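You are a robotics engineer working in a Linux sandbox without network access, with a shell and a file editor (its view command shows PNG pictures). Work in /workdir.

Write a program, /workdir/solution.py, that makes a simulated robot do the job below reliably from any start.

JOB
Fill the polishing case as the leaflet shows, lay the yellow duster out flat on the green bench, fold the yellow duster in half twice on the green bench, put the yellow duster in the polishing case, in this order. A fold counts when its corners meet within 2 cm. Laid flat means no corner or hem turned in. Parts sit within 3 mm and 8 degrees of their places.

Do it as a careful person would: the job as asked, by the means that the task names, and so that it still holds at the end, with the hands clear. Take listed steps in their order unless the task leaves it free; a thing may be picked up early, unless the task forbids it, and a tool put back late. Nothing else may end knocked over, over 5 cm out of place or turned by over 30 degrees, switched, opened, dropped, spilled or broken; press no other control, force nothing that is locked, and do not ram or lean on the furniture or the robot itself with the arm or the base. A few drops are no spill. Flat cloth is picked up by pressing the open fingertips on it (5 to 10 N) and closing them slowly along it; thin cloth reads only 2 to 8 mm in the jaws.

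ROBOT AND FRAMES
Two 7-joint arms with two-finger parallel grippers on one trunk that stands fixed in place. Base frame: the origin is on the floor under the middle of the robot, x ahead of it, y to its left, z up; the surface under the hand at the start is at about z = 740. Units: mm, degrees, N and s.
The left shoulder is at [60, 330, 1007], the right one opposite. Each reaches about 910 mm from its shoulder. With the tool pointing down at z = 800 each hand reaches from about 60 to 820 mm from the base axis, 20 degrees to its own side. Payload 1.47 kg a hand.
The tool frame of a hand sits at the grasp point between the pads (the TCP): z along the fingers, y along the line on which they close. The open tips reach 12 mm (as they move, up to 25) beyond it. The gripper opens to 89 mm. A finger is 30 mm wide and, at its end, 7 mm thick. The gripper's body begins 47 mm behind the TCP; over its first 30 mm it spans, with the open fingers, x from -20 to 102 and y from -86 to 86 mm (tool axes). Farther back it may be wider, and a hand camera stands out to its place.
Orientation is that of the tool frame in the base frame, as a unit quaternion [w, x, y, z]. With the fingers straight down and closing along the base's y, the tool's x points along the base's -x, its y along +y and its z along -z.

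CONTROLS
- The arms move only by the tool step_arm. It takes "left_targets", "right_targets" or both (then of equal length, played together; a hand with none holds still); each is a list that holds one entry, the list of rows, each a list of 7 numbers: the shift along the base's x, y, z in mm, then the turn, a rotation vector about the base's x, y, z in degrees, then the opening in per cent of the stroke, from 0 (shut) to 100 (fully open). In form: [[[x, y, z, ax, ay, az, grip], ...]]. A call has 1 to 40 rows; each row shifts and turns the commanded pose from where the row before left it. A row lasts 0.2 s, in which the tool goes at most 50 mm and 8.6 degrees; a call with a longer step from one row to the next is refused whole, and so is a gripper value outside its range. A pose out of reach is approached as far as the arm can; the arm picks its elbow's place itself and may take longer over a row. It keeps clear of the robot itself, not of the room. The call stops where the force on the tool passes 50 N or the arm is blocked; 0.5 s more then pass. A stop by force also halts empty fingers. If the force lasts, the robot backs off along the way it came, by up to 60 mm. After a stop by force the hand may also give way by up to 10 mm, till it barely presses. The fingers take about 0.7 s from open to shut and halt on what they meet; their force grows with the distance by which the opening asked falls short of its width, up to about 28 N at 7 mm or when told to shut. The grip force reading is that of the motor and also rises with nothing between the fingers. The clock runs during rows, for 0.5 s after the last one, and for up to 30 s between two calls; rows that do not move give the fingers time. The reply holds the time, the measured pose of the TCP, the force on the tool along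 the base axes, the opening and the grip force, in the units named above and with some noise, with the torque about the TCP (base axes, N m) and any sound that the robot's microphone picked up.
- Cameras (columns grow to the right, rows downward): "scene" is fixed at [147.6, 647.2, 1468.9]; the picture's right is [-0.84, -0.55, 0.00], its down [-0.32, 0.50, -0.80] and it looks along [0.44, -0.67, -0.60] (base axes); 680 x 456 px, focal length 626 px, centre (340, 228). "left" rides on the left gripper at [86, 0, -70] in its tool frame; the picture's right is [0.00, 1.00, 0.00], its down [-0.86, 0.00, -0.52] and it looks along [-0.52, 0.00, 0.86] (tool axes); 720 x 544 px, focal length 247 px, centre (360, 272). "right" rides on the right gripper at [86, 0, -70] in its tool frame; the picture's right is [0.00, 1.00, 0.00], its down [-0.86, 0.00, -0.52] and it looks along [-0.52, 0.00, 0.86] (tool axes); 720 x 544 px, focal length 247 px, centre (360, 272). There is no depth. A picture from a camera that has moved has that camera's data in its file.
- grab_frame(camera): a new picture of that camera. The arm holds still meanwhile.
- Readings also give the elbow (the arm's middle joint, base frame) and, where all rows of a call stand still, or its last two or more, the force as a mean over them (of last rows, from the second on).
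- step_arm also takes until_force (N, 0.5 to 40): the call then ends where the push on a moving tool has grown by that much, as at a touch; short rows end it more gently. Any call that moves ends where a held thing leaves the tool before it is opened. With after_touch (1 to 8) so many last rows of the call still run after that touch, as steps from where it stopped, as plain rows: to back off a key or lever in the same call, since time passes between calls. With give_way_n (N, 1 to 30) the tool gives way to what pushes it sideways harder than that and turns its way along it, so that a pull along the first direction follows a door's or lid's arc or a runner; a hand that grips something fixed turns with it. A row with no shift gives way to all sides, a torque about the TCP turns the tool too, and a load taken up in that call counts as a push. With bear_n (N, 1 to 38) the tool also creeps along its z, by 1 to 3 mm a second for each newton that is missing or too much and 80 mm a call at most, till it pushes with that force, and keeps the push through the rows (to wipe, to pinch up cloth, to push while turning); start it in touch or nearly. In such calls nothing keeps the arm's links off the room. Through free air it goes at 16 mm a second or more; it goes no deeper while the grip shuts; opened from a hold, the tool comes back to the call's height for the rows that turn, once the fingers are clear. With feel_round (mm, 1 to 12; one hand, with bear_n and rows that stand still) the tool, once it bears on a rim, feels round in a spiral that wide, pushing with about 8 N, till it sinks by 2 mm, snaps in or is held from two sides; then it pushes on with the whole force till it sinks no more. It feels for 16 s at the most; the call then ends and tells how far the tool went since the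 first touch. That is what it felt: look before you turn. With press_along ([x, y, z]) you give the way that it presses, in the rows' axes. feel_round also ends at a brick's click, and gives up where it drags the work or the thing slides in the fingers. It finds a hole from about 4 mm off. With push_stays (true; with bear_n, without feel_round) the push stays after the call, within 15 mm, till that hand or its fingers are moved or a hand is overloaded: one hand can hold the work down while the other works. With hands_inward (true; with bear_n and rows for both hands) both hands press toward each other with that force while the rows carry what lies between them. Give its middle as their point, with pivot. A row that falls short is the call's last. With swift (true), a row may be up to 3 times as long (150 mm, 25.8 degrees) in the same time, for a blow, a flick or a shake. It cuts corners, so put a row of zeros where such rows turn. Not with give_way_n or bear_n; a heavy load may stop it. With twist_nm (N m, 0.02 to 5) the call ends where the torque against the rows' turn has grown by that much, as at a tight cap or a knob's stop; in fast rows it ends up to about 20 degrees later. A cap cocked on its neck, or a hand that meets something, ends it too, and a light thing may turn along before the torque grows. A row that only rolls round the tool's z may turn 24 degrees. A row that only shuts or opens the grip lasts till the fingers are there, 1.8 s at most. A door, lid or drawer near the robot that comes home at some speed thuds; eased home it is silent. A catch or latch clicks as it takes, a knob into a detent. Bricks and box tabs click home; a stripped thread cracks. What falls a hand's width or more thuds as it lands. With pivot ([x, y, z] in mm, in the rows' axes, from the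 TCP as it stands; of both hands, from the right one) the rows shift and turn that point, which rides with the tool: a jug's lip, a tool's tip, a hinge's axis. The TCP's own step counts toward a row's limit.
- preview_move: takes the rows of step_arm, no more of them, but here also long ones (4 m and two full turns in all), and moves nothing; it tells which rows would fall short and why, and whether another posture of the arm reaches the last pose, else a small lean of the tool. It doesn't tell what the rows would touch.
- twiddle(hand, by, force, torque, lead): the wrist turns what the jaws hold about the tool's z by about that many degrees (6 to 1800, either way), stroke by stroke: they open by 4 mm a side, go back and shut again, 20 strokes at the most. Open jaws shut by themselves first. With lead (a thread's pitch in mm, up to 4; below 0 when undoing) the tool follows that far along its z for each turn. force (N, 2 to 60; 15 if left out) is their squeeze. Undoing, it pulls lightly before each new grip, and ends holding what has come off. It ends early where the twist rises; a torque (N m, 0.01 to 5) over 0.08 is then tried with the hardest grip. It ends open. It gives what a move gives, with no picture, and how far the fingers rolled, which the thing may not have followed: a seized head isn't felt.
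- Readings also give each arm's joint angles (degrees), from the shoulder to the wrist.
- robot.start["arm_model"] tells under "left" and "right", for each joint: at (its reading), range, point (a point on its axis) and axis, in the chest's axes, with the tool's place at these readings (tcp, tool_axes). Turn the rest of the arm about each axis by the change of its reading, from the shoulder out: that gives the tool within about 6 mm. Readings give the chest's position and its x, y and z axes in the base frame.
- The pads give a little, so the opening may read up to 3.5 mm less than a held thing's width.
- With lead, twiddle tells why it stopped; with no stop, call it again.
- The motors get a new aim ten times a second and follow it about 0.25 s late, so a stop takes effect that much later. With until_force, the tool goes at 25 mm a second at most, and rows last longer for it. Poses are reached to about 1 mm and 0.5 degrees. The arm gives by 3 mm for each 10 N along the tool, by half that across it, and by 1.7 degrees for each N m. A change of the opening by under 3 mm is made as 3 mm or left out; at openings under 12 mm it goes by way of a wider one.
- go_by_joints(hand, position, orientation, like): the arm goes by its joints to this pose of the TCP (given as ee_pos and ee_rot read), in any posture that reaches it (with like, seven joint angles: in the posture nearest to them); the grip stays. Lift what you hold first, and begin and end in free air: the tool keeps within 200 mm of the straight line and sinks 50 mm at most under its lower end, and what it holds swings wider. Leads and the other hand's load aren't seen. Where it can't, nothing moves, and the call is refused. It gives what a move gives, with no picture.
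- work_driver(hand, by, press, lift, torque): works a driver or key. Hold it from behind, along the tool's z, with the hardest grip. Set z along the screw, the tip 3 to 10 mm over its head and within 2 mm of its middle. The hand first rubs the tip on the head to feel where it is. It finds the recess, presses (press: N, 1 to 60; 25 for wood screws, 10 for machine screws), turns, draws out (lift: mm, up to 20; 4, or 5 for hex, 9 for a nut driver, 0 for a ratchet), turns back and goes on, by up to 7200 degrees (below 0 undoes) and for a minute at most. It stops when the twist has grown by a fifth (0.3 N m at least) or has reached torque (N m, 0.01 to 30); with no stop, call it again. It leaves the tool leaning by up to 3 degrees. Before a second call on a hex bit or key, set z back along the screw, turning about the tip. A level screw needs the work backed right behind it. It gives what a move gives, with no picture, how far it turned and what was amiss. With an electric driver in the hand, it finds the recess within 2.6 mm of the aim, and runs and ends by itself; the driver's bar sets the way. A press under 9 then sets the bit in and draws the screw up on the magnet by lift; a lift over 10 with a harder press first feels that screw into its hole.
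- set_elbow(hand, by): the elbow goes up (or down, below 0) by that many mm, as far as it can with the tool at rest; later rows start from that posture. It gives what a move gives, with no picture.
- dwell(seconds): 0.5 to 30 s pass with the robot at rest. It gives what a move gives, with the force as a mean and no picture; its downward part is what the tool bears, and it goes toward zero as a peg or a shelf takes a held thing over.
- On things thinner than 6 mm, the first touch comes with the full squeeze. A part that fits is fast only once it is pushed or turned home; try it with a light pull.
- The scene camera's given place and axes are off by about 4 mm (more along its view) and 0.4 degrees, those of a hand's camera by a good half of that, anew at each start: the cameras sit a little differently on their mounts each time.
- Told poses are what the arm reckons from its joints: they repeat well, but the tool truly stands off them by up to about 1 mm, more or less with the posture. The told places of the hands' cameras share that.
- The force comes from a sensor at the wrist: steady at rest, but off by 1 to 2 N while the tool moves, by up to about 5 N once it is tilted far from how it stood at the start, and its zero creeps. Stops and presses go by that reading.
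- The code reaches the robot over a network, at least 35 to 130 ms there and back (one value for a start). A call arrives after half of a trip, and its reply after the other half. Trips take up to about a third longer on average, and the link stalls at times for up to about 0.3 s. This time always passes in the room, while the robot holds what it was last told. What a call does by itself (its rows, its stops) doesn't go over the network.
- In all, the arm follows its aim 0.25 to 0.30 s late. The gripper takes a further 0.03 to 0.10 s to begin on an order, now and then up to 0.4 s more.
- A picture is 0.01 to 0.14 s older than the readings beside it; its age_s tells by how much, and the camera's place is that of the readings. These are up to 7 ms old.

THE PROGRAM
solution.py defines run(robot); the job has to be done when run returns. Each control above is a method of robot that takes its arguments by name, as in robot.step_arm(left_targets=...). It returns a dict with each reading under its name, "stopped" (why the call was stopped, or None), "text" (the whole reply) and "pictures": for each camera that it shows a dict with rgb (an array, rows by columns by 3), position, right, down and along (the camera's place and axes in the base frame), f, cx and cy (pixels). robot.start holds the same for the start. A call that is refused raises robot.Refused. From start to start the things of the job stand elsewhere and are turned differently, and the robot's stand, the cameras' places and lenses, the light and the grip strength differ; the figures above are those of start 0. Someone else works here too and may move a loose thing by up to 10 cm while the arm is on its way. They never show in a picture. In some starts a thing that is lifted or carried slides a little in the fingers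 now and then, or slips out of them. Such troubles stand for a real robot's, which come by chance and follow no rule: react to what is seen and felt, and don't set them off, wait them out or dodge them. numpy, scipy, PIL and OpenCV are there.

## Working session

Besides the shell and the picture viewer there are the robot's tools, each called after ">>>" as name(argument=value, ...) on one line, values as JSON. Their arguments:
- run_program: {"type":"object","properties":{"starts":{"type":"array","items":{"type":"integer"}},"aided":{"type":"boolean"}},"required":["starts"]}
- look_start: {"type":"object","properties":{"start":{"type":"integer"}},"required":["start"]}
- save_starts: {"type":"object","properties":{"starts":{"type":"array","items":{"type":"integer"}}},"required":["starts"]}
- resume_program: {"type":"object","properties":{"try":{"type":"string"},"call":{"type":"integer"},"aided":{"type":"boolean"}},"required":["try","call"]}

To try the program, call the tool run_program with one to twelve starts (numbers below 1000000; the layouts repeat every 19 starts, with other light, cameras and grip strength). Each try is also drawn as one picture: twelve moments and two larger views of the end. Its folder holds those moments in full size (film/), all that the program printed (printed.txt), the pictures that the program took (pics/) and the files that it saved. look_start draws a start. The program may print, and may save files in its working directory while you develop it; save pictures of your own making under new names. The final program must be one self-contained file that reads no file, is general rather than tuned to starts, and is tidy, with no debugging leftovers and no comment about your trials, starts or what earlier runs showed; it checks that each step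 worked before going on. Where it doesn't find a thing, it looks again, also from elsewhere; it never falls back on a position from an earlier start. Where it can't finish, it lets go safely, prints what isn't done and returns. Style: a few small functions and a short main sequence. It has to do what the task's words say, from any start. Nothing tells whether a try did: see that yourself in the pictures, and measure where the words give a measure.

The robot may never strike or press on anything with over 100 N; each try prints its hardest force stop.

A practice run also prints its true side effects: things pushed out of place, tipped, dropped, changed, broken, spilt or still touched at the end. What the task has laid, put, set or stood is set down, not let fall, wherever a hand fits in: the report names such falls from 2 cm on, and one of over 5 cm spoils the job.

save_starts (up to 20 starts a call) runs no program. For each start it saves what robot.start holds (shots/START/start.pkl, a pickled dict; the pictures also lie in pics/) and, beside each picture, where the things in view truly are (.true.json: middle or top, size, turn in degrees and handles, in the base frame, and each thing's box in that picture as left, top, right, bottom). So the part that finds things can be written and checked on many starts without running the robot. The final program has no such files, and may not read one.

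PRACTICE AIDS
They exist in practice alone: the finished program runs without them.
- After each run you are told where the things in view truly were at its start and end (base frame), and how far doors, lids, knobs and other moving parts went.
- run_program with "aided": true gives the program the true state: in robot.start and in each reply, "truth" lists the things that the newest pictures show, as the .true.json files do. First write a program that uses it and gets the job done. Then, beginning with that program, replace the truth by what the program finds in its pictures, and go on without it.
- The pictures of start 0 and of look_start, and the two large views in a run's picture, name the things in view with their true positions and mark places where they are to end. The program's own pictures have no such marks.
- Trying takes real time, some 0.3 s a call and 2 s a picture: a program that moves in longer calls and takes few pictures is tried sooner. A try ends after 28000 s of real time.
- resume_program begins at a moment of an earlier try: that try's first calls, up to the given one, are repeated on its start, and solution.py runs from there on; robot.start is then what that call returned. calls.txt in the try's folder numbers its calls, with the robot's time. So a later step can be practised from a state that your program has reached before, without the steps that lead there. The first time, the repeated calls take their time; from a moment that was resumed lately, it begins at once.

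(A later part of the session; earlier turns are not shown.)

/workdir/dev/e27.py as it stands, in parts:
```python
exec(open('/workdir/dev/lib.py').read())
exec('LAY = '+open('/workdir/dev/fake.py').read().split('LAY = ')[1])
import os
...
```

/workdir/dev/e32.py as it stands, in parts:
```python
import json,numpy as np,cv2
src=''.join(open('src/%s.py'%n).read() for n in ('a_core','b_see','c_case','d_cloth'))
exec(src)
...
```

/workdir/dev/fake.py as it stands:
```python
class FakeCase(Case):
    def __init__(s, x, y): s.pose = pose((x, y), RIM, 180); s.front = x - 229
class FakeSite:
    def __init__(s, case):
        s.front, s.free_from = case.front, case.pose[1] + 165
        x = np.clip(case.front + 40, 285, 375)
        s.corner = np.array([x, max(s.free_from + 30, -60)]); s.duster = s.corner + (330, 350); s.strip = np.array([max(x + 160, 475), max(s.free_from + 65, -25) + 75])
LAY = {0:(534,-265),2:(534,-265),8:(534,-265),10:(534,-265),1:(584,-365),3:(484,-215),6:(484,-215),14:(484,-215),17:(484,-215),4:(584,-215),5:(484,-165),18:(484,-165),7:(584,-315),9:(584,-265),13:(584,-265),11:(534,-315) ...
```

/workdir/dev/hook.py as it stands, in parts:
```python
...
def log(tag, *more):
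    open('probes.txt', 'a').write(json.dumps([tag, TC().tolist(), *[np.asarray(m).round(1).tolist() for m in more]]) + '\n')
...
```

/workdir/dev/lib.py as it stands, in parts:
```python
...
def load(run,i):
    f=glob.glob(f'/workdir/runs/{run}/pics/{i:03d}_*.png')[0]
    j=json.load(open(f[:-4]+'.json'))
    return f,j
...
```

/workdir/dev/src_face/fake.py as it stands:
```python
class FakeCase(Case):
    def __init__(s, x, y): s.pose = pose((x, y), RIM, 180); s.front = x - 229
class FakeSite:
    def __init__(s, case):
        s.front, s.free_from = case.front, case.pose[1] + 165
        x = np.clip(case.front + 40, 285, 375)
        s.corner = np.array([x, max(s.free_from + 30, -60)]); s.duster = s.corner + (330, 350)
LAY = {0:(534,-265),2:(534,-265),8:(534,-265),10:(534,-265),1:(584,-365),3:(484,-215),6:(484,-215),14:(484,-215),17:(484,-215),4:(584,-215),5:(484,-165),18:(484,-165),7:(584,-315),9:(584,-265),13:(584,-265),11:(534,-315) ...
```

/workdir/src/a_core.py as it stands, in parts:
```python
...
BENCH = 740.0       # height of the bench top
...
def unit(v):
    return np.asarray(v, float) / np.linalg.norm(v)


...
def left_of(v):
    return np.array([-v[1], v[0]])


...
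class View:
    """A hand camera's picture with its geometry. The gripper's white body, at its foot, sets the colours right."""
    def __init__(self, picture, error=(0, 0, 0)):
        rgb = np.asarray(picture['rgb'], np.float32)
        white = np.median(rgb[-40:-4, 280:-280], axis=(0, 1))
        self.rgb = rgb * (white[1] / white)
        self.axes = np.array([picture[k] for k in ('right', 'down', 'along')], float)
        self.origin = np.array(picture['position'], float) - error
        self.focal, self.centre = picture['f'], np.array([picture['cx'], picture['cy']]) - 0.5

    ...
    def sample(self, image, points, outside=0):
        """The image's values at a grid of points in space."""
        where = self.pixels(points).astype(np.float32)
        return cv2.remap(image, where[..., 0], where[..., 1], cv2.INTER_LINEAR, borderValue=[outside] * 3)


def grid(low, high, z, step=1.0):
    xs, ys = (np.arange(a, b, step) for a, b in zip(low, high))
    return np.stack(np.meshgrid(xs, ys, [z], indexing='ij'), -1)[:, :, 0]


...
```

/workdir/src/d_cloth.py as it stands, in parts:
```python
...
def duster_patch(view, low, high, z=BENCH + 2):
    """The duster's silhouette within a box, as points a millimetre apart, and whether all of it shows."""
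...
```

View /workdir/dev/a.png

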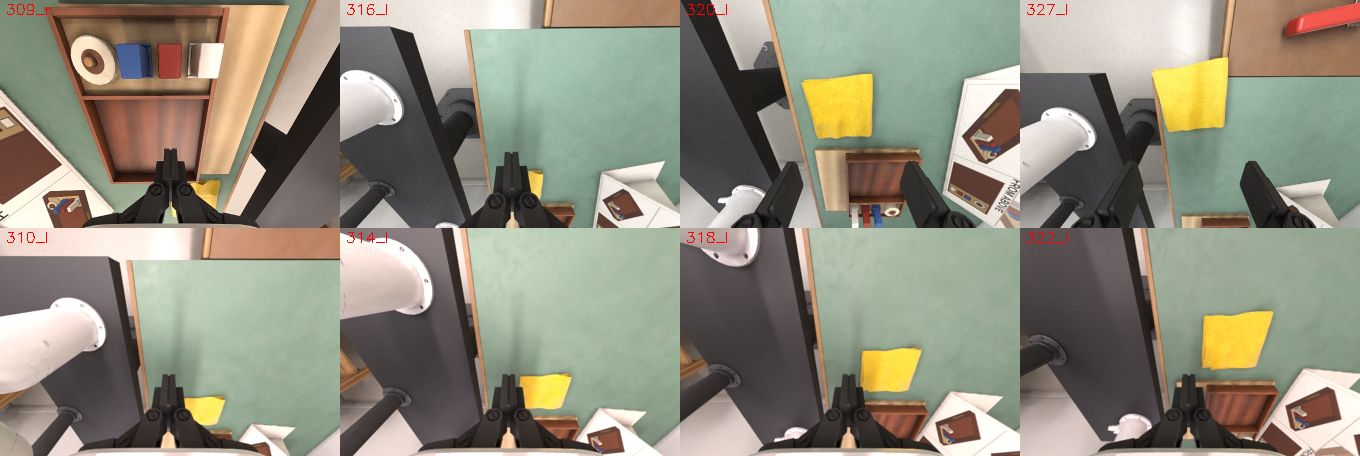

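```bash
cd /workdir; cat > dev/e33.py <<'E'
import json,numpy as np,cv2,glob,re
exec(open('dev/fake.py').read().split('\n')[-2] if False else [l for l in open('dev/fake.py') if l.startswith('LAY')][0])
for d in sorted(glob.glob('runs/205_*')):
    s=int(d.split('start')[1]); cx,cy=LAY[s%19]
    Pr=[json.loads(l) for l in open(d+'/probes.txt')]
    F=[np.array(p[1]) for p in Pr if p[0]=='F2']
    e=re.findall(r'edge (.*)',open(d+'/notes.txt').read())
    print(s,e[1],(F[1]-(cx-226,cy+723,740)).round().astype(int).tolist())
E
python3 dev/e33.py
cat > dev/e34.py <<'E'
import json,numpy as np,cv2,glob
exec(''.join(open('src/%s.py'%n).read() for n in ('a_core','b_see','c_case','d_cloth')))
exec([l for l in open('dev/fake.py') if l.startswith('LAY')][0])
def V(f):
    j=json.load(open(f.replace('.png','.json'))); j['rgb']=cv2.imread(f)[...,::-1]; return View(j)
for d in sorted(glob.glob('runs/20[015]_*')):
    s=int(d.split('start')[1]); cx,cy=LAY[s%19]; c=np.array([cx-226,cy+723.])
    for f in sorted(glob.glob(d+'/pics/*left.png')):
        j=json.load(open(f.replace('.png','.json')))
        if abs(j['position'][2]-1044)<3 and abs(j['position'][0]-c[0]-70)<20:
            v=V(f); r,g,b=np.moveaxis(np.log(cv2.GaussianBlur(v.rgb,(0,0),.7)+4),-1,0)
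            q=lambda lo,hi: np.percentile(v.sample(g-r,grid(c+lo,c+hi,BENCH)),[10,50,90]).round(2)
            print(s,'green',q((10,-200),(100,-100)),q((10,-60),(100,-5)),'beyond',q((0,8),(100,50)),'front',q((-40,-200),(-12,0))); break
E
python3 dev/e34.py
```

```text
319 [1.0, -3.9] 90.57 [[-4, 24, -5], [7, 15, -4], [3, 28, -4], [-3, 29, -4]]
320 [7.1, -0.6] 88.05 [[5, 21, -8], [14, 17, -7], [6, 28, -3], [3, 23, -9]]
321 [3.1, -2.4] 89.06 [[1, 27, -9], [11, 17, -6], [2, 29, -1], [-4, 23, -7]]
322 [1.5, -0.6] 89.43 [[-6, 31, -15], [2, 25, -14], [6, 30, -6], [2, 33, -10]]
323 [1.0, -2.1] 90.58 [[-1, 20, -3], [5, 15, -3], [6, 23, 0], [-2, 29, -1]]
324 [5.1, -1.4] 88.05 [[-2, 32, -22], [6, 27, -22], [19, 36, -11], [15, 38, -14]]
325 [-2.3, -13.5] 97.08 [[-5, 16, 1], [6, 8, 0], [0, 13, 4], [-9, 11, 4]]
326 [2.1, -0.8] 88.30 [[-7, 30, -14], [3, 28, -13], [6, 31, -8], [2, 32, -9]]
327 [3.1, 2.5] 89.24 [[-4, 30, -15], [6, 25, -14], [5, 30, -9], [2, 32, -11]]
328 [1.5, -2.0] 90.00 [[-3, 25, -10], [8, 20, -11], [0, 27, -4], [-3, 27, -5]]
329 [4.0, -1.3] 88.88 [[-4, 32, -12], [5, 25, -9], [8, 29, -4], [5, 32, -6]]
330 [2.5, -0.0] 90.00 [[-5, 29, -11], [4, 23, -10], [1, 30, -5], [-2, 29, -5]]
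304 green [0.2  0.22 0.23] [0.17 0.18 0.2 ] beyond [0.   0.01 0.01] front [0.01 0.01 0.04]
305 green [0.2  0.22 0.23] [0.19 0.21 0.22] beyond [-0.16  0.    0.01] front [-0.19  0.    0.03]
306 green [0.19 0.21 0.23] [0.16 0.18 0.19] beyond [-0.    0.    0.01] front [-0.02  0.    0.03]
307 green [0.18 0.2  0.21] [0.15 0.17 0.18] beyond [-0.    0.    0.05] front [-0.16  0.    0.01]
308 green [0.19 0.2  0.21] [0.15 0.17 0.18] beyond [-0.    0.    0.01] front [-0.01  0.    0.02]
309 green [0.2  0.22 0.23] [0.16 0.18 0.19] beyond [0.   0.   0.01] front [0.   0.01 0.03]
310 green [0.19 0.2  0.22] [0.16 0.17 0.18] beyond [-0.    0.    0.01] front [-0.07  0.    0.02]
311 green [0.2  0.22 0.22] [0.17 0.18 0.2 ] beyond [-0.    0.    0.01] front [-0.01  0.    0.02]
312 green [0.21 0.22 0.24] [0.17 0.18 0.2 ] beyond [0.   0.01 0.01] front [-0.04  0.01  0.04]
313 green [0.15 0.16 0.18] [0.11 0.12 0.14] beyond [0.   0.   0.01] front [-0.19 -0.04 -0.02]
314 green [0.18 0.2  0.22] [0.15 0.17 0.18] beyond [-0.01  0.    0.01] front [-0.02 -0.01  0.01]
315 green [0.21 0.22 0.23] [0.17 0.18 0.2 ] beyond [-0.    0.01  0.01] front [-0.01  0.01  0.04]
316 green [0.2  0.22 0.23] [0.16 0.18 0.19] beyond [-0.    0.    0.01] front [-0.01  0.    0.02]
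317 green [0.19 0.2  0.22] [0.15 0.17 0.18] beyond [-0.01  0.    0.01] front [-0.03 -0.01  0.01]
318 green [0.18 0.19 0.21] [0.15 0.17 0.18] beyond [-0.01 -0.    0.  ] front [-0.02 -0.01  0.01]
319 green [0.21 0.22 0.23] [0.17 0.19 0.2 ] beyond [0.01 0.02 0.09] front [-0.04  0.    0.02]
320 green [0.1  0.11 0.12] [0.06 0.08 0.09] beyond [-0.05 -0.    0.  ] front [-0.18 -0.15 -0.08]
321 green [0.18 0.19 0.2 ] [0.14 0.16 0.17] beyond [-0.01  0.    0.01] front [-0.15 -0.01 -0.  ]
322 green [0.18 0.19 0.2 ] [0.14 0.16 0.18] beyond [-0.01  0.    0.01] front [-0.02 -0.01  0.  ]
323 green [0.2  0.21 0.23] [0.16 0.17 0.19] beyond [-0. -0.  0.] front [-0.    0.    0.03]
324 green [0.18 0.21 0.22] [0.17 0.19 0.2 ] beyond [-0.17 -0.01 -0.  ] front [-0.03 -0.01  0.01]
325 green [0.2  0.21 0.22] [0.16 0.18 0.2 ] beyond [0.   0.01 0.04] front [-0.17  0.01  0.04]
326 green [0.19 0.2  0.22] [0.16 0.17 0.18] beyond [-0.    0.    0.01] front [-0.04 -0.    0.01]
327 green [0.2  0.21 0.23] [0.15 0.17 0.19] beyond [-0.    0.    0.05] front [-0.04  0.    0.02]
328 green [0.18 0.19 0.21] [0.15 0.17 0.18] beyond [-0.    0.    0.01] front [-0.03 -0.    0.01]
329 green [0.16 0.17 0.18] [0.12 0.14 0.15] beyond [-0.  0.  0.] front [-0.04 -0.02  0.  ]
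330 green [0.21 0.23 0.24] [0.18 0.19 0.21] beyond [0.01 0.01 0.02] front [-0.08  0.01  0.03]
```

```bash
cd /workdir; sed -n '213,236p' runs/205_start325/joints.txt | cut -d'|' -f1; python3 - <<'E'
import json,numpy as np,cv2
for p in [json.loads(l) for l in open('runs/205_start325/probes.txt')]:
    if p[0]=='F2': print(np.round(p[1]).astype(int).tolist())
for f in ('runs/205_start320/pics/310_left.png','runs/201_start313/pics/'):
    if f.endswith('png'):
        im=cv2.imread(f); print(np.median(im[-40:-4,280:-280],axis=(0,1))); cv2.imwrite('dev/a.png',np.hstack([im,cv2.imread('runs/205_start325/pics/334_left.png')]))
E
```

```text
447 look [442 31 970] g88.8 [113 13 -80 113 14 66 118] 
449 shove [417 25 767] g69.9 [93 33 -53 126 41 41 107] 
450 shove [417 25 764] g69.9 [93 33 -52 126 42 40 107] 
455 shove [380 437 762] g70.5 [59 9 -74 155 23 24 55] 
457 shove [379 436 883] g69.9 [107 32 -126 150 32 55 47] 
458 look_down [380 404 971] g88.8 [112 42 -135 141 30 74 50] 
459 look [380 404 971] g88.8 [112 42 -134 141 30 74 50] 
461 shove [384 424 768] g69.9 [72 11 -83 155 25 25 62] 
463 shove [384 424 765] g69.9 [68 11 -80 156 26 25 62] 
464 shove [379 438 764] g69.9 [63 10 -77 155 24 24 54] 
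465 shove [379 437 885] g69.9 [106 33 -126 149 32 56 46] 
466 look_down [379 404 970] g88.8 [111 43 -134 141 30 74 49] 
468 look [379 404 969] g88.8 [111 42 -134 141 30 74 49] 
470 shove [384 425 769] g69.9 [72 13 -83 155 29 27 60] 
471 shove [384 425 766] g69.9 [70 13 -81 155 30 26 59] 
472 shove [379 437 764] g69.9 [66 11 -80 156 27 25 52] 
473 shove [379 436 884] g69.9 [104 34 -124 149 34 56 45] 
474 look_down [379 404 970] g88.8 [110 43 -133 141 31 74 48] 
476 look [379 404 970] g88.8 [110 43 -133 141 31 75 48] 
478 shove [384 425 768] g69.9 [72 15 -82 154 33 28 57] 
479 shove [384 425 765] g69.9 [70 15 -80 154 34 27 56] 
480 shove [380 437 764] g69.9 [66 13 -79 155 31 26 49] 
481 shove [378 436 884] g69.9 [103 35 -123 149 35 57 44] 
482 look_down [380 404 970] g88.8 [109 44 -133 141 32 75 48] 
[[342, 81, 741], [352, 72, 741], [344, 72, 746], [337, 76, 746]]
[[303, 474, 741], [314, 466, 740], [308, 471, 744], [299, 469, 744]]
[[303, 474, 741], [314, 466, 740], [307, 471, 744], [299, 469, 744]]
[[303, 474, 741], [314, 466, 740], [307, 471, 744], [299, 469, 744]]
[[303, 474, 741], [314, 466, 740], [307, 471, 744], [298, 469, 744]]
[[303, 474, 741], [314, 466, 740], [307, 471, 744], [298, 469, 744]]
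[[323, 399, 742], [332, 389, 741], [327, 390, 744], [318, 395, 744]]
[[317, 391, 741], [327, 383, 741], [319, 382, 744], [312, 387, 744]]
[[317, 391, 741], [327, 383, 741], [319, 382, 744], [312, 387, 744]]
[[316, 391, 741], [326, 382, 741], [315, 377, 744], [311, 386, 744]]
[[314, 387, 741], [324, 378, 741], [311, 371, 744], [309, 382, 744]]
[[302, 467, 741], [314, 461, 740], [306, 464, 744], [299, 462, 744]]
[[302, 467, 741], [314, 461, 740], [307, 466, 744], [298, 462, 744]]
[[302, 476, 740], [314, 469, 740], [307, 475, 743], [298, 471, 744]]
[[302, 476, 740], [314, 469, 740], [307, 475, 743], [298, 471, 744]]
[[302, 476, 740], [314, 469, 740], [307, 475, 743], [298, 471, 744]]
[[310, 392, 741], [321, 384, 741], [311, 383, 744], [305, 387, 743]]
[[309, 390, 741], [320, 383, 741], [309, 380, 744], [305, 385, 743]]
[[309, 390, 741], [320, 383, 741], [307, 377, 744], [305, 385, 743]]
[[309, 390, 741], [320, 383, 741], [303, 372, 743], [305, 385, 744]]
[253. 253. 254.]
```

View /workdir/dev/a.png

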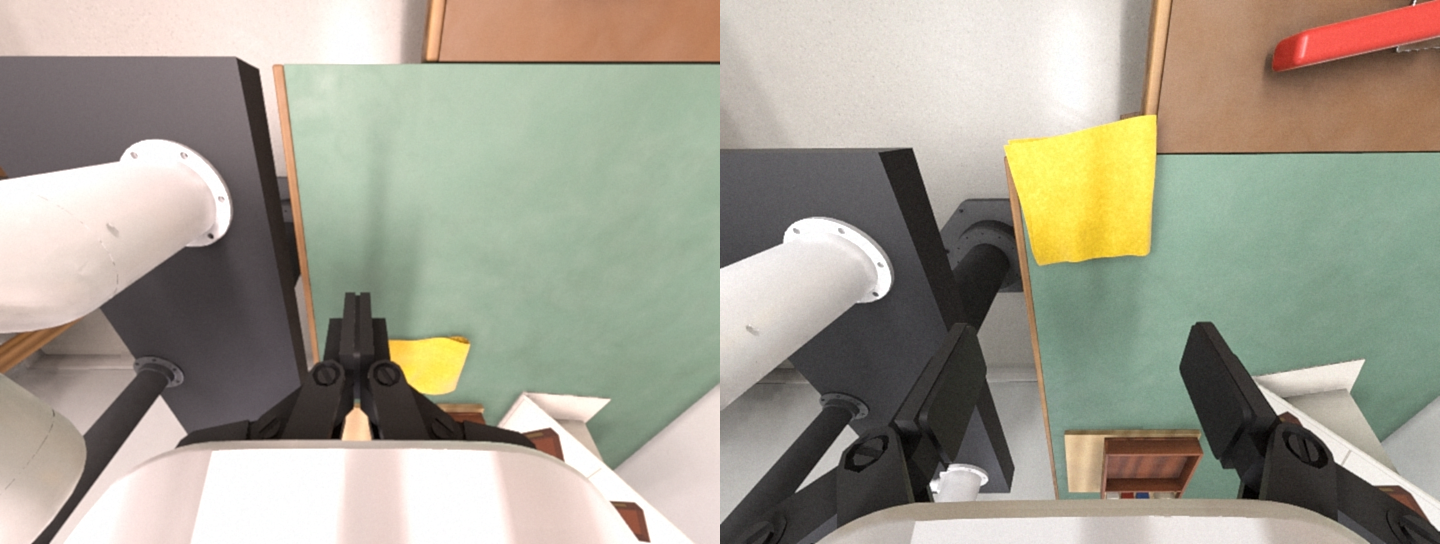

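```bash
cd /workdir; for d in runs/205_* runs/201_*; do echo -n "${d#*start}: "; grep " shove " $d/joints.txt | head -3 | sed -E 's/^[0-9]+ shove \[[0-9]+ -?[0-9]+ ([0-9]+)\] g[0-9.]+ \[(-?[0-9]+) -?[0-9]+ (-?[0-9]+).*/\1(\2,\3)/' | tr '\n' ' '; echo; done | paste - -; sed -n '/^def together/,/^def measure_flat/p' src/d_cloth.py; sed -n '/^def slide/,/^def lay_flat/p' src/d_cloth.py; sed -n '197,206p' runs/205_start325/joints.txt | cut -d'|' -f1
```

```text
319: 768(82,-42) 762(81,-41) 761(62,-71) 	320: 768(5,36) 762(6,35) 761(-30,8) 
321: 768(-1,37) 763(0,36) 761(-37,7) 	322: 768(39,-6) 762(39,-6) 761(3,-39) 
323: 768(75,-35) 762(74,-35) 762(45,-60) 	324: 768(48,-12) 762(48,-12) 761(23,-22) 
325: 767(93,-53) 764(93,-52) 762(59,-74) 	326: 768(-3,38) 762(-2,38) 761(-40,11) 
327: 767(160,-127) 762(161,-128) 762(94,-121) 	328: 768(35,-4) 762(35,-4) 761(0,-36) 
329: 767(-3,39) 762(-2,38) 762(-41,12) 	330: 767(76,-38) 762(75,-37) 762(44,-50) 
309: 768(38,-5) 762(38,-5) 761(2,-37) 	310: 768(-3,38) 762(-2,37) 761(-39,10) 
311: 768(63,-25) 762(63,-25) 761(33,-39) 	312: 768(167,-127) 762(168,-128) 761(78,-103) 
313: 767(74,-36) 762(74,-35) 761(35,-48) 	314: 768(92,-52) 762(91,-50) 761(59,-72) 
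315: 768(80,-38) 764(79,-38) 762(56,-65) 	316: 768(8,22) 762(8,21) 762(-28,-4) 
317: 767(65,-26) 762(64,-26) 761(28,-41) 	318: 768(-5,41) 762(-4,39) 761(-43,14) 
def together(rig, *stages, **options):
    """Move both hands; each stage is a pair of poses, left and right."""
    return rig.move(dict(zip(HANDS, zip(*stages))), **options)


def fold_first(rig, site):
    """Lift the flat duster by its middle line, turn it, and lay it down with the fold toward the case."""
    patch = measure_flat(rig, site, lay_flat(rig, site))
    corners = corners_of(patch)
    ends = (corners[2] + corners[3]) / 2, (corners[0] + corners[1]) / 2
    line = unit(ends[0] - ends[1])
    ends = edge_along(patch, ends[0], line) - 19 * line, edge_along(patch, ends[1], -line) + 19 * line
    middle, half = (ends[0] + ends[1]) / 2, np.linalg.norm(ends[0] - ends[1]) / 2

    def hands(xy, z, angle, gap=KEEP, tilt=0):
        return [pose(xy + side * half * toward(angle), z, angle + 180, 0, tilt * (side < 0), gap) for side in (1, -1)]

    start, angle = heading(line), 8.0
    across = -left_of(toward(angle))
    crease = site.strip + 75 * across
    hang = crease - 230 * across
    for hand, over in zip(HANDS, hands(middle, 940, start)):
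        rig.unwind(hand, over)
    together(rig, hands(middle, 900, start, BITE))
    if not all(1 < gap < 3.6 for gap in pinch(rig, dict(zip(HANDS, hands(middle, BENCH, start, BITE))), 7)):
        raise Trouble('the pinch did not raise one clean ridge')
    together(rig, *[hands(middle + (hang - middle) * k, 905, start + (angle - start) * k)
                    for k in np.linspace(0, 1, 6)], speed=20)
    together(rig, *[hands(crease - across * s, z, angle, tilt=tilt) for s, z, tilt in
                    ((230, 905, 0), (230, 892, 0), (120, 870, 0), (30, 800, -20), (0, 758, -25))], speed=30)
    together(rig, hands(crease, 758, angle, 40, -25), speed=15)
    together(rig, hands(crease + across * 15, 820, angle, tilt=-15), speed=30)
    together(rig, [pose(site.strip + (60, 130), 960, 270), pose(site.strip + (-100, -150), 960, 100)])


def layer_left_behind(view):
    """Whether cloth shows beyond the left hand's fingers, which have lifted the strip's end and moved on."""
    column = int(view.centre[0]) + 25
    return np.sum(yellow(view.rgb[150:330, column:column + 90]) > 0.06) > 100


def fold_second(rig, site, bite=56, short=46):
    """Take the strip's far end, both layers, and lay it over on the near end."""
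    patch = find_duster(rig, site, site.strip, 300)
    check_size(patch, SIDE, SIDE / 2)
    corners = corners_of(patch)
    way = unit(corners[3] - corners[2])
    across = left_of(way)
    width = (edge_along(patch, corners[2] + way * 30, across) - corners[2]) @ across
    lanes = {'left': 25, 'right': width - 22}
    far = {h: edge_along(patch, corners[2] + across * lanes[h], -way, 15) for h in HANDS}
    near = {h: edge_along(patch, corners[3] + across * lanes[h], way) for h in HANDS}
    probe(rig, 'b0', corners, far['left'], near['left'], far['right'], near['right'])
    yaw = {'left': heading(across), 'right': heading(-across)}
    lean, ahead = {'left': 0, 'right': 10}, {'left': -1, 'right': 1}

    def hands(share, z, tilt, more=0.0, gap=KEEP, spread=5, aside=0):
        """Poses at that share of the way, `more` mm further on, pointing back by tilt."""
        return [pose(far[h] + (near[h] - far[h]) * share + way * more + across * aside, z,
                     yaw[h], lean[h] + spread, -tilt * ahead[h], gap) for h in HANDS]

    starts = dict(zip(HANDS, hands(0, BENCH, 0, bite / 2 - 3, bite, 0)))
    starts['left'][5] = -1.9
    for hand, p in starts.items():
        rig.unwind(hand, pose(p[:2] - toward(p[3]) * 100, 940, p[3]))
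    rig.move({h: [pose(p[:2] - toward(p[3]) * 40, 860, *p[3:])] for h, p in starts.items()})
    slips = {h: ahead[h] * bite / 2 for h in HANDS}
    if pinch(rig, starts, 11, slips)[0] > 9:    # a short upper layer wedges the jaws: undo that and take more of it
        rig.go('left', *closing(starts['left'], slips['left'])[-4::-1], bear_n=11)
        pinch(rig, {'left': starts['left'] + np.pad(6 * way, (0, 5))}, 11, slips)
    together(rig, hands(0, 790, 0, bite + 8), hands(0.32, 830, 0), speed=12)
    probe(rig, 'lift2')
    if not 1 < rig.gap('left') < 9 or rig.gap('right') < 1 or layer_left_behind(rig.look('left')):
        together(rig, hands(0, 775, 0, 45), hands(0, 750, 0, 25), hands(0, 750, 0, 25, 40), hands(0, 790, 0, 0), speed=10)
        together(rig, hands(0, 790, 0, 80, 0), hands(0, 745, 0, 80), hands(0, 745, 0, -10), hands(0, 860, 0), speed=12)
        raise Trouble('the hands do not hold both layers')
    together(rig, hands(0.5, 843, 5), hands(0.68, 820, 12), hands(0.76, 796, 17), speed=12)
    seen = {h: duster_patch(rig.look(h), near[h] - 70, near[h] + 70)[0] for h in HANDS}     # the lower half may have slid
    probe(rig, 'mid')
    sideways = (edge_along(seen['left'], near['left'] - way * 15, -across) - near['left']) @ across + lanes['left']
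    for hand in HANDS:
        onward = (edge_along(seen[hand], near[hand], way) - near[hand]) @ way
        note('near', hand, onward, sideways)
        near[hand] += way * np.clip(onward * (1.4 if hand == 'left' and onward < 0 else 1), -20, 20) + across * np.clip(sideways, -12, 12)
    together(rig, hands(1, 761, 22, -short), speed=12)
    probe(rig, 'b')
    together(rig, hands(1, 761, 22, -short, 40), hands(1, 808, 8, 30 - short), speed=8)
    together(rig, hands(1, 825, 0, -30, 0), speed=30)
    probe(rig, 'let2')
    together(rig, hands(1, 780, 0, -56, aside=-8), hands(1, 744, 0, -12, aside=-8), speed=8)    # pat the corners down
    rig.rise(HANDS, 860)
    probe(rig, 'pat')
    rig.go('right', pose(near['right'] + across * 100, 900, yaw['right']))


def bench_corner(rig, site):
    """The near left corner of the green top."""
    corner = np.array([site.front, site.corner[1] + 500])
    for _ in range(5):
        view = rig.look_from('left', corner + (70, -30), 950, 270)
        points = grid(corner - (40, 200), corner + (100, 55), BENCH)
        green = view.sample(tint(view, 'green'), points) > 0.4
        guess, corner = corner, np.array([points[green.mean(1) > 0.2, 0, 0].min(initial=corner[0] + 100),
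                                          points[0, green.mean(0) > 0.4, 1].max(initial=corner[1] - 200)])
        if np.linalg.norm(corner - guess) < 25:
            return corner
    raise Trouble('the end of the bench is not to be seen')


def shove(rig, hand, start, goal):
    """Press the open fingertips on the folded duster and slide all its layers from one pose to another."""
    rig.go(hand, pose(start, start[2] + 80, start[3], gap=70), pose(start, start[2] + 4))
    rig.press([hand], 5)
    rig.go(hand, pose(goal, yaw=goal[3]), speed=20, bear_n=5)
    rig.rise([hand], 860)


def hang_over(rig, site, goal):
    """Slide the folded duster till the middle of its open left edge is at the goal. Returns where that is."""
    guess = site.strip - (70, 0)
    for _ in range(5):
        patch = find_duster(rig, site, guess, 300)
        check_size(patch, SIDE / 2, SIDE / 2)
        corners = corners_of(patch)
        out = unit(corners[2] + corners[3] - corners[0] - corners[1])
        edge = edge_along(patch, corners.mean(0), out, 40)
        note('edge', edge - goal, heading(out))
        if np.linalg.norm(edge - goal) < 9 and abs(heading(out) - 90) < 6:
            return edge
        shove(rig, 'left', pose(edge - 62 * out, BENCH, heading(-out)), pose(goal - (0, 62), yaw=270))
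        guess = goal - (0, 75)
    raise Trouble('the folded duster does not slide to the end of the bench')


def slanted(xy, z, tilt, gap=KEEP, yaw=180):
    """A pose that points to the right and down, with the hand's body swung toward the robot."""
    return pose(xy, z, yaw, -24, tilt, gap)


def take_packet(rig, site):
    """Let the folded duster stand out over the bench's end, take all its layers by their faces and lift it."""
    corner = bench_corner(rig, site)
    edge = hang_over(rig, site, corner + (73, 38))
    grip = np.array([edge[0] - OFF_MIDDLE, corner[1] + 10])
    rig.unwind('left', slanted(grip + (-35, 80), 860, 50))
    rig.go('left', slanted(grip + (-22, 50), BENCH + 5, 82, 60), stay(), speed=30)
    if rig.go('left', slanted(grip, BENCH - 2, 82), until_force=8):
        raise Trouble('there is no room beside the bench')
    rig.go('left', *[stay(gap) for gap in (45, 30, 15, 0, 0)])
    probe(rig, 'shut')
    if not 2 < rig.gap('left') < 8:
        rig.go('left', stay(60), stay(), slanted(grip + (-22, 50), BENCH + 5, 82))
        raise Trouble('the fingers did not get the folded duster')
    rig.go('left', slanted(grip, 770, 70), slanted(grip + (5, -20), 840, 50), slanted(grip + (40, -45), 920, 42), speed=15)
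    rig.go('left', slanted((480, min(grip[1] - 100, 300)), 920, 42), speed=30)      # wide of the shoulder


def put_in_case(rig, case):
    """Trail the hanging packet out over the compartment's floor, and draw the fingers off it."""
    def over(left, height, gap=KEEP):
        return slanted(case.at(5 - OFF_MIDDLE, -48 - left), FLOOR + height, 42, gap, case.pose[3])

    rig.go('left', over(-40, 185), speed=30)
    rig.go('left', over(-54, 155), over(-46, 122), over(-16, 88), over(15, 52), over(35, 28), over(45, 16), speed=12)
    probe(rig, 'laid')
    rig.go('left', over(41, 21, 16), over(41, 21), over(79, 51), over(95, 120), speed=8)
    park(rig, 'left')


def check_in_case(rig, case):
    """See that the duster lies within the compartment; if not, slide it toward the middle."""
    middle = case.at(0, -48)
    for _ in range(3):
        view = rig.look_from('right', case.at(0, -20), 950, 90)
        patch, _ = duster_patch(view, middle - 200, middle + 200, FLOOR + 4)
        if patch is None:
            break
        off = (patch.min(0) + patch.max(0)) / 2 - middle
        note('in case', patch.min(0) - middle, patch.max(0) - middle)
        if np.abs(patch - middle).max() < 98:
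            return
        start = middle + np.clip(off, -35, 35) / 2
        shove(rig, 'right', pose(start, FLOOR, 90), pose(start - np.clip(off, -60, 60), yaw=90))
    raise Trouble('the duster does not lie within the case')
def slide(rig, strokes):
    """Press the shut fingertips on the cloth and draw it from one spot to another."""
    rig.move({h: [pose(a, 860, REST[h][3], gap=0), pose(a, BENCH + 4)] for h, (a, _) in strokes.items()})
    rig.press(strokes, 4)
    rig.move({h: [pose(b)] for h, (_, b) in strokes.items()}, speed=12, bear_n=4)
    rig.rise(strokes, 860)


def lay_flat(rig, site):
413 look [412 68 819] g4.0 [36 3 1 147 -29 16 159] 
416 fold_second [380 59 783] g4.0 [114 18 -64 154 12 2 137] 
418 fold_second [355 58 832] g40.0 [155 12 -108 150 18 26 127] 
420 fold_second [374 58 848] g0.0 [149 5 -109 141 14 38 126] 
424 fold_second [354 64 768] g0.0 [161 -16 -124 147 -24 23 154] 
426 fold_second [354 64 883] g0.0 [156 21 -116 141 30 49 115] 
428 fold_second [354 64 883] g0.0 [156 21 -116 142 30 49 115] 
428 look_from [354 64 883] g0.0 [156 21 -116 142 30 49 115] 
430 look_from [354 64 883] g0.0 [156 21 -116 142 30 49 115] 
431 look [354 64 883] g0.0 [156 21 -116 142 30 49 115] 
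```

```bash
cd /workdir; cat > dev/e35.py <<'E'
import json,numpy as np,glob,re,sys
def f(v): return ','.join('%d'%x for x in np.round(v))
for d in sorted(glob.glob('runs/%s_*'%sys.argv[1])):
    s=int(d.split('start')[1])
    Pr={}
    for l in open(d+'/probes.txt'):
        p=json.loads(l); Pr[p[0]]=p
    if 'pat' not in Pr: continue
    cor=np.array(Pr['b0'][5]); u=(cor[2]-cor[3])/np.linalg.norm(cor[2]-cor[3]); R=np.array([[u[0],u[1],0],[-u[1],u[0],0],[0,0,1]])
    C={k:np.array(p[1])@R.T for k,p in Pr.items()}; H={k:np.array(p[2][:3])@R.T for k,p in Pr.items() if len(p)>2}
    n=open(d+'/notes.txt').read(); L=re.findall(r'near left (\S+) (\S+)',n)[-1]; Rr=re.findall(r'near right (\S+)',n)[-1]
    c0=C['b0']; far=np.append(Pr['b0'][6],0)@R.T
    top=lambda k:(C[k][2:].mean(0)-C[k][:2].mean(0))
    print(s,'T1-B1',f((c0[0]-c0[1])[:2]),'T2-B2',f((c0[3]-c0[2])[:2]),'B2-far',f((c0[2]-far)[:2]),'| held',f(C['lift2'][2]-H['lift2']),f(C['lift2'][3]-H['lift2']),'g',f(Pr['lift2'][4]),'| T1 mid',f((C['mid'][0]-c0[0])[:2]),'seen',f([-float(L[0]),-float(L[1]),-float(Rr)]),'end',f((C['pat'][0]-c0[0])[:2]),'| b',f(top('b')),'let',f(top('let2')),'pat',f(top('pat')[:2]))
E
python3 dev/e35.py 205
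```

```text
319 T1-B1 -7,6 T2-B2 -9,4 B2-far 0,24 | held 1,24,-4 2,26,4 g 5,4 | T1 mid 4,-1 seen 5,0,19 end 3,7 | b 47,5,22 let 1,6,4 pat 1,9
320 T1-B1 -9,6 T2-B2 -10,4 B2-far 2,26 | held -2,28,-7 8,20,16 g 7,4 | T1 mid 8,-3 seen 10,0,9 end 6,0 | b 50,-2,26 let -4,4,5 pat -5,5
321 T1-B1 -10,8 T2-B2 -9,5 B2-far -2,26 | held 2,25,-6 2,12,19 g 4,4 | T1 mid 11,7 seen 12,6,16 end 10,14 | b 46,-3,28 let -5,-2,3 pat -6,3
322 T1-B1 -6,8 T2-B2 -5,6 B2-far -1,19 | held 1,21,-2 2,24,4 g 5,12 | T1 mid -4,-2 seen -3,1,-1 end -10,-2 | b 49,1,20 let 6,1,2 pat 6,1
323 T1-B1 -6,6 T2-B2 -6,1 B2-far 3,26 | held 1,22,-4 1,27,2 g 6,2 | T1 mid 4,-7 seen 4,-5,8 end 1,-7 | b 48,3,19 let 1,6,3 pat 0,8
324 T1-B1 -6,6 T2-B2 -5,1 B2-far -1,27 | held 0,24,-5 2,27,2 g 6,4 | T1 mid 8,5 seen 11,6,6 end 3,6 | b 57,2,18 let 14,3,6 pat 14,3
325 T1-B1 -10,9 T2-B2 -7,9 B2-far -2,14 | held 1,15,-2 1,21,3 g 4,12 | T1 mid -2,-3 seen 0,-5,7 end -2,-2 | b 40,-5,20 let -6,-2,4 pat -7,-2
326 T1-B1 -10,4 T2-B2 -8,3 B2-far 0,22 | held 1,20,-3 1,22,4 g 4,4 | T1 mid 4,2 seen 6,2,9 end 2,2 | b 47,-1,21 let 9,0,12 pat 6,1
327 T1-B1 -9,5 T2-B2 -8,3 B2-far 1,24 | held 2,23,-3 2,24,4 g 5,4 | T1 mid 8,5 seen 10,6,10 end 6,4 | b 47,1,20 let 4,2,2 pat 3,2
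328 T1-B1 -11,6 T2-B2 -9,3 B2-far 0,26 | held 2,25,-3 2,26,4 g 5,4 | T1 mid 7,-4 seen 7,-2,15 end 6,-4 | b 45,2,20 let 1,-1,18 pat -3,2
329 T1-B1 -7,5 T2-B2 -7,4 B2-far -1,20 | held 1,21,-4 2,25,2 g 6,4 | T1 mid 7,-5 seen 6,-4,19 end 2,0 | b 50,0,20 let 13,-2,16 pat 6,-1
330 T1-B1 -6,8 T2-B2 -6,2 B2-far -3,26 | held 2,27,-3 3,26,0 g 6,4 | T1 mid -6,-2 seen -6,-4,2 end -9,-2 | b 44,4,19 let 0,1,4 pat 0,1
```

```bash
cd /workdir; cat >> dev/e35.py <<'E'
    near=np.append(Pr['b0'][7],0)@R.T; hr={k:np.array(p[3][:3])@R.T for k,p in Pr.items() if len(p)>2}
    print('      near-T1',f((near-c0[0])[:2]),'far-B2',f((far-c0[2])[:2]),'hand-T1',f(H['b']-C['b'][0]),'B2-hand',f(C['b'][2]-H['b']),'T2-hand',f(C['b'][3]-H['b']),'final B2,T2-hand',f((C['pat'][2]-H['b'])[:2]),f((C['pat'][3]-H['b'])[:2]),'R-L',f(hr['b']-H['b']),'T1 b',f((C['b'][0]-c0[0])[:2]),'T1-B1',f((C['pat'][0]-C['pat'][1])[:2]))
E
python3 dev/e35.py 205 | grep near-T1
```

```text
      near-T1 2,-24 far-B2 0,-24 hand-T1 51,-22,21 B2-hand 2,23,-3 T2-hand -1,26,5 final B2,T2-hand -44,34 -49,36 R-L 18,-103,-1 T1 b 4,-2 T1-B1 -9,11
      near-T1 3,-27 far-B2 -2,-26 hand-T1 55,-24,21 B2-hand 4,29,-6 T2-hand -5,10,17 final B2,T2-hand -56,30 -59,27 R-L 8,-104,0 T1 b 8,-3 T1-B1 -9,6
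      near-T1 0,-23 far-B2 2,-26 hand-T1 52,-26,19 B2-hand 3,26,-3 T2-hand -6,12,19 final B2,T2-hand -51,30 -58,28 R-L 11,-101,1 T1 b 11,7 T1-B1 -8,13
      near-T1 2,-27 far-B2 1,-19 hand-T1 51,-24,20 B2-hand 3,20,-3 T2-hand 1,25,4 final B2,T2-hand -43,20 -45,25 R-L 10,-109,1 T1 b -7,-2 T1-B1 -8,6
      near-T1 3,-27 far-B2 -3,-26 hand-T1 50,-24,18 B2-hand 1,22,-2 T2-hand 1,26,3 final B2,T2-hand -45,26 -53,33 R-L 13,-102,1 T1 b 4,-7 T1-B1 -7,6
      near-T1 3,-28 far-B2 1,-27 hand-T1 59,-26,20 B2-hand 2,24,-5 T2-hand 1,27,1 final B2,T2-hand -41,26 -45,29 R-L 3,-104,1 T1 b 4,5 T1-B1 -8,6
      near-T1 -3,-24 far-B2 2,-14 hand-T1 44,-27,19 B2-hand 1,14,-1 T2-hand 0,22,3 final B2,T2-hand -43,19 -50,24 R-L 16,-112,0 T1 b -2,-3 T1-B1 -9,10
      near-T1 0,-24 far-B2 0,-22 hand-T1 51,-24,20 B2-hand 2,20,-2 T2-hand 0,21,4 final B2,T2-hand -40,23 -45,24 R-L 9,-109,0 T1 b 4,2 T1-B1 -10,4
      near-T1 0,-26 far-B2 -1,-24 hand-T1 51,-26,20 B2-hand 2,22,-3 T2-hand -1,25,3 final B2,T2-hand -44,23 -47,25 R-L 9,-105,1 T1 b 8,5 T1-B1 -9,5
      near-T1 0,-27 far-B2 0,-26 hand-T1 49,-25,20 B2-hand 3,25,-3 T2-hand 0,26,4 final B2,T2-hand -46,25 -50,25 R-L 17,-106,0 T1 b 7,-4 T1-B1 -11,4
      near-T1 2,-27 far-B2 1,-20 hand-T1 54,-23,20 B2-hand 2,20,-3 T2-hand 1,24,4 final B2,T2-hand -44,24 -47,27 R-L 13,-107,-1 T1 b 3,-7 T1-B1 -8,8
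      near-T1 -1,-26 far-B2 3,-26 hand-T1 45,-27,19 B2-hand 3,28,-2 T2-hand 2,27,1 final B2,T2-hand -41,27 -44,26 R-L 19,-104,0 T1 b -7,-3 T1-B1 -8,7
```

```bash
cd /workdir; cat > dev/e36.py <<'E'
import json,numpy as np,glob,cv2,sys
ims=[]
for d in sorted(glob.glob('runs/%s_*'%sys.argv[1])):
    fs=[]
    for f in sorted(glob.glob(d+'/pics/*left.png')):
        j=json.load(open(f.replace('.png','.json')))
        if 860<j['position'][2]<895 and j['position'][1]<400 and j['along'][2]<-0.6: fs.append(f)
    f=fs[0]; im=cv2.imread(f)[215:335,315:405]; im=cv2.resize(im,None,fx=2.6,fy=2.6,interpolation=cv2.INTER_CUBIC)
    cv2.putText(im,d[-3:]+' '+f.split('/')[-1][:3],(5,14),0,0.5,(0,0,255),1); ims.append(im)
while len(ims)%6: ims.append(ims[0]*0)
cv2.imwrite('dev/a.png',np.vstack([np.hstack(ims[i:i+6]) for i in range(0,len(ims),6)]))
E
python3 dev/e36.py 205
```

```text
(no output)
```

View /workdir/dev/a.png

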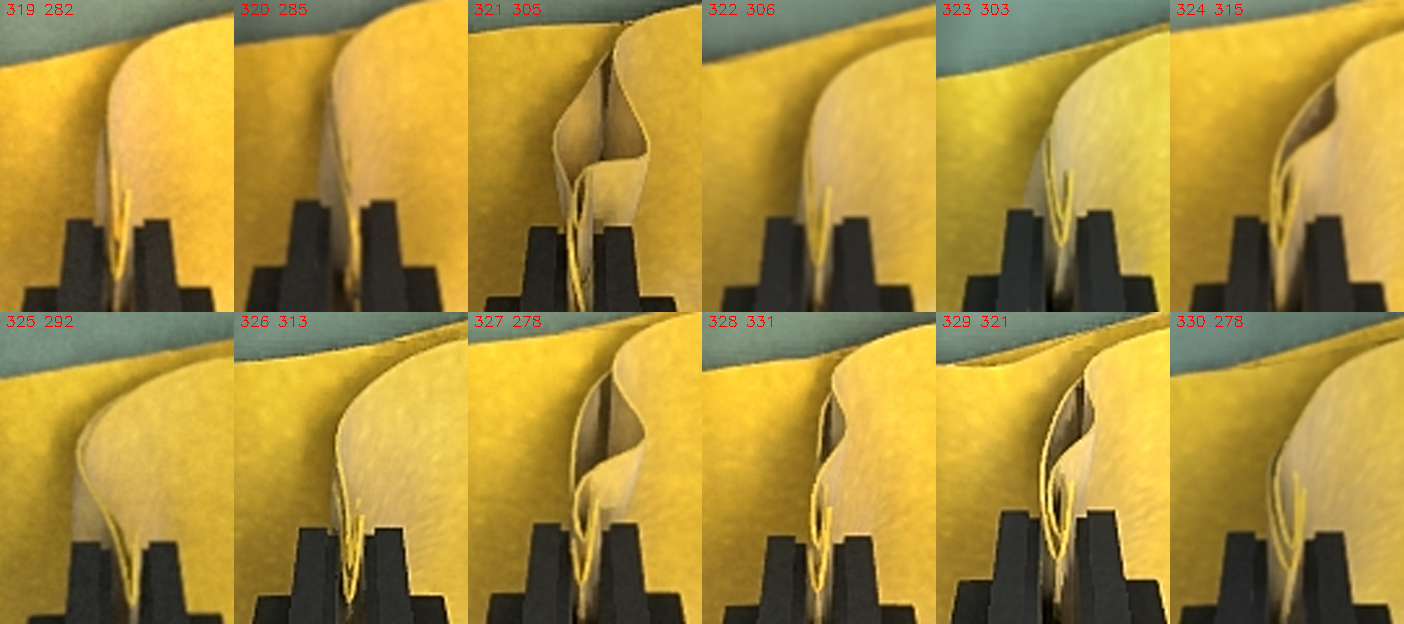

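```bash
cd /workdir; cat > dev/e37.py <<'E'
import json,numpy as np,cv2,glob
exec(''.join(open('src/%s.py'%n).read() for n in ('a_core','b_see','c_case','d_cloth')))
exec([l for l in open('dev/fake.py') if l.startswith('LAY')][0])
def V(f):
    j=json.load(open(f.replace('.png','.json'))); j['rgb']=cv2.imread(f)[...,::-1]; return View(j)
E=[]
for d in sorted(glob.glob('runs/205_*')):
    Pr={}
    for l in open(d+'/probes.txt'):
        p=json.loads(l); Pr[p[0]]=p
    cor=np.array(Pr['b0'][5]); way=unit(cor[3]-cor[2]); across=left_of(way); near=np.array(Pr['b0'][7])
    for f in sorted(glob.glob(d+'/pics/*left.png')):
        j=json.load(open(f.replace('.png','.json')))
        if 860<j['position'][2]<895 and j['position'][1]<400 and j['along'][2]<-0.6: break
    patch=duster_patch(V(f),near-70,near+70)[0]
    c=patch[np.argsort(patch@(way-across))[-5:]].mean(0); t=np.array(Pr['mid'][1][0][:2]); tb=np.array(Pr['b'][1][0][:2])
    E.append([(c-t)@way,(c-t)@across,(c-tb)@way,(c-tb)@across])
E=np.array(E); print(E.round(1).T,E.mean(0),E.std(0))
for d in sorted(glob.glob('runs/20[015]_*')):
    s=int(d.split('start')[1]); cx,cy=LAY[s%19]; c=np.array([cx-226,cy+723.])
    for f in sorted(glob.glob(d+'/pics/*left.png')):
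        j=json.load(open(f.replace('.png','.json')))
        if abs(j['position'][2]-1044)<3 and abs(j['position'][0]-c[0]-70)<20:
            raw=cv2.imread(f)[...,::-1].astype(np.float32); v=V(f)
            green=np.median(v.sample(raw,grid(c+(10,-200),c+(100,-100),BENCH)).reshape(-1,3),axis=0)
            w0=np.median(raw[-40:-4,280:-280],axis=(0,1)); b=raw[-30:-2,130:-130].reshape(-1,3); ok=b[(b.max(1)<245)&(b.min(1)>110)]; w1=np.median(ok,axis=0) if len(ok) else w0
            q=lambda w:(np.log(green/w)[1]-np.log(green/w)[[0,2]]).round(2)
            if s%3==0 or s in (313,320,329): print(s,w0,w1,len(ok),q(w0),q(w1))
            break
E
python3 dev/e37.py; sed -n '/^def closing/,/^def together/p' src/d_cloth.py; sed -n '/^class Site/,/^def yellow/p' src/d_cloth.py
```

```text
[[-1.5 -3.2  2.2 -1.3 -4.  -2.4  3.2  0.5  0.2  0.6 -1.7  2.8]
 [ 1.3 -0.3  0.7  1.2  2.6  3.5  2.  -0.1  0.4  3.5 -1.9  1.1]
 [-1.6 -3.2  2.2 -4.4 -4.  -5.5  3.2  0.5  0.2  0.6 -5.   1.7]
 [ 0.3 -0.3  0.7  0.6  2.6  2.8  2.  -0.1  0.4  3.5 -4.6  0.2]] [-0.37767526  1.16655185 -1.26750248  0.67242529] [2.25943753 1.5217184  2.92812317 1.98533198]
306 [251. 251. 252.] [205. 204. 208.] 5831 [0.21 0.08] [0.22 0.09]
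309 [219. 220. 223.] [207. 208. 211.] 12880 [0.22 0.1 ] [0.22 0.1 ]
312 [215. 214. 216.] [210. 210. 213.] 12792 [0.23 0.11] [0.23 0.12]
313 [253. 252. 250.] [227. 213. 202.] 5334 [0.16 0.13] [0.22 0.09]
315 [206. 202. 201.] [202. 197. 195.] 12880 [0.23 0.13] [0.23 0.12]
318 [239. 228. 227.] [227. 215. 213.] 11510 [0.19 0.11] [0.2 0.1]
320 [254. 253. 253.] [236. 212. 205.] 4442 [0.1  0.12] [0.21 0.09]
321 [247. 233. 223.] [204. 189. 179.] 6008 [0.19 0.1 ] [0.21 0.09]
324 [228. 216. 213.] [220.  208.  204.5] 12880 [0.22 0.13] [0.22 0.13]
327 [222. 211. 202.] [216. 205. 197.] 12699 [0.22 0.11] [0.22 0.12]
329 [254. 253. 253.] [230. 220. 218.] 4999 [0.17 0.09] [0.21 0.09]
330 [179. 174. 177.] [183. 179. 184.] 12880 [0.24 0.11] [0.23 0.12]
def closing(start, slip=0.0, until=15, step=6, steepest=5):
    """Waypoints on which the jaws close slowly from this pose; the hand goes `slip` mm along its closing line."""
    gaps = [*np.arange(start[6] - step, until, -step)] + [0, 0, 0] * (until <= 15)
    along = left_of(toward(start[3])) * slip / start[6]
    tilts = [np.clip(start[5] * (start[6] + 7) / (g + 7), -steepest, steepest) for g in gaps]
    return [pose(start[:2] + along * (start[6] - g), KEEP, start[3], start[4], t, g) for g, t in zip(gaps, tilts)]


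def pinch(rig, starts, force, slips=None):
    """Set the open fingertips on the cloth, press and gather it between them. Returns the jaws' gaps."""
    rig.move({h: [pose(p, BENCH + 50, *p[3:]), pose(p, BENCH + 3 + 0.26 * p[4], *p[3:])] for h, p in starts.items()})
    rig.press(starts, force)
    rig.move({h: closing(p, slips[h] if slips else 0) for h, p in starts.items()}, bear_n=force)
    return [rig.gap(h) for h in starts]


def together(rig, *stages, **options):
class Site:
    """Where the duster is laid out (its near right corner) and where its folded strip goes (the middle)."""

    def __init__(self, rig, case):
        y = case.pose[1]
        view = rig.look_from('right', (case.front + 100, y + 130), 1040, 90)
        lane = grid((case.front + 45, y + 60), (case.front + 110, y + 300), BENCH + 8)
        taken = np.median(view.sample(tint(view, 'green'), lane), axis=0) < 0.3
        self.front, self.free_from = case.front, lane[0, taken, 1].max(initial=y + 150) + 5
        x = np.clip(case.front + 40, 285, 375)
        self.corner = np.array([x, max(self.free_from + 30, -60)])
        self.strip = np.array([max(x + 160, 475), max(self.free_from + 65, -25) + 75])


def yellow(rgb):
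```

```bash
cd /workdir; cat > dev/e36.py <<'E'
import json,numpy as np,glob,cv2,sys
X={304:-5.5,305:-1.5,306:-2.5,307:-3,308:-.5,309:-6.5,310:-9.5,311:5.5,312:-.5,313:-1,314:4.5,315:-14.5,316:-9.5,317:-8,318:-15,319:-4,320:-12,321:-14,322:3,323:-4.6,324:6.6,325:-10,326:.6,327:-4,328:-9,329:.6,330:-3}
ims=[]
for s in sorted(X,key=X.get):
    d=sorted(glob.glob('runs/20[015]_start%d'%s))[-1]
    fs=[]
    for f in sorted(glob.glob(d+'/pics/*left.png')):
        j=json.load(open(f.replace('.png','.json')))
        if 860<j['position'][2]<895 and j['position'][1]<400 and j['along'][2]<-0.6: fs.append(f)
    f=fs[0]; im=cv2.imread(f)[260:400,335:385]; im=cv2.resize(im,None,fx=2.1,fy=2.1,interpolation=cv2.INTER_CUBIC)
    cv2.putText(im,'%d %.0f'%(s,X[s]),(5,14),0,0.5,(0,0,255),1); ims.append(im)
while len(ims)%14: ims.append(ims[0]*0)
cv2.imwrite('dev/a.png',np.vstack([np.hstack(ims[i:i+14]) for i in range(0,len(ims),14)]))
E
python3 dev/e36.py
```

```text
(no output)
```

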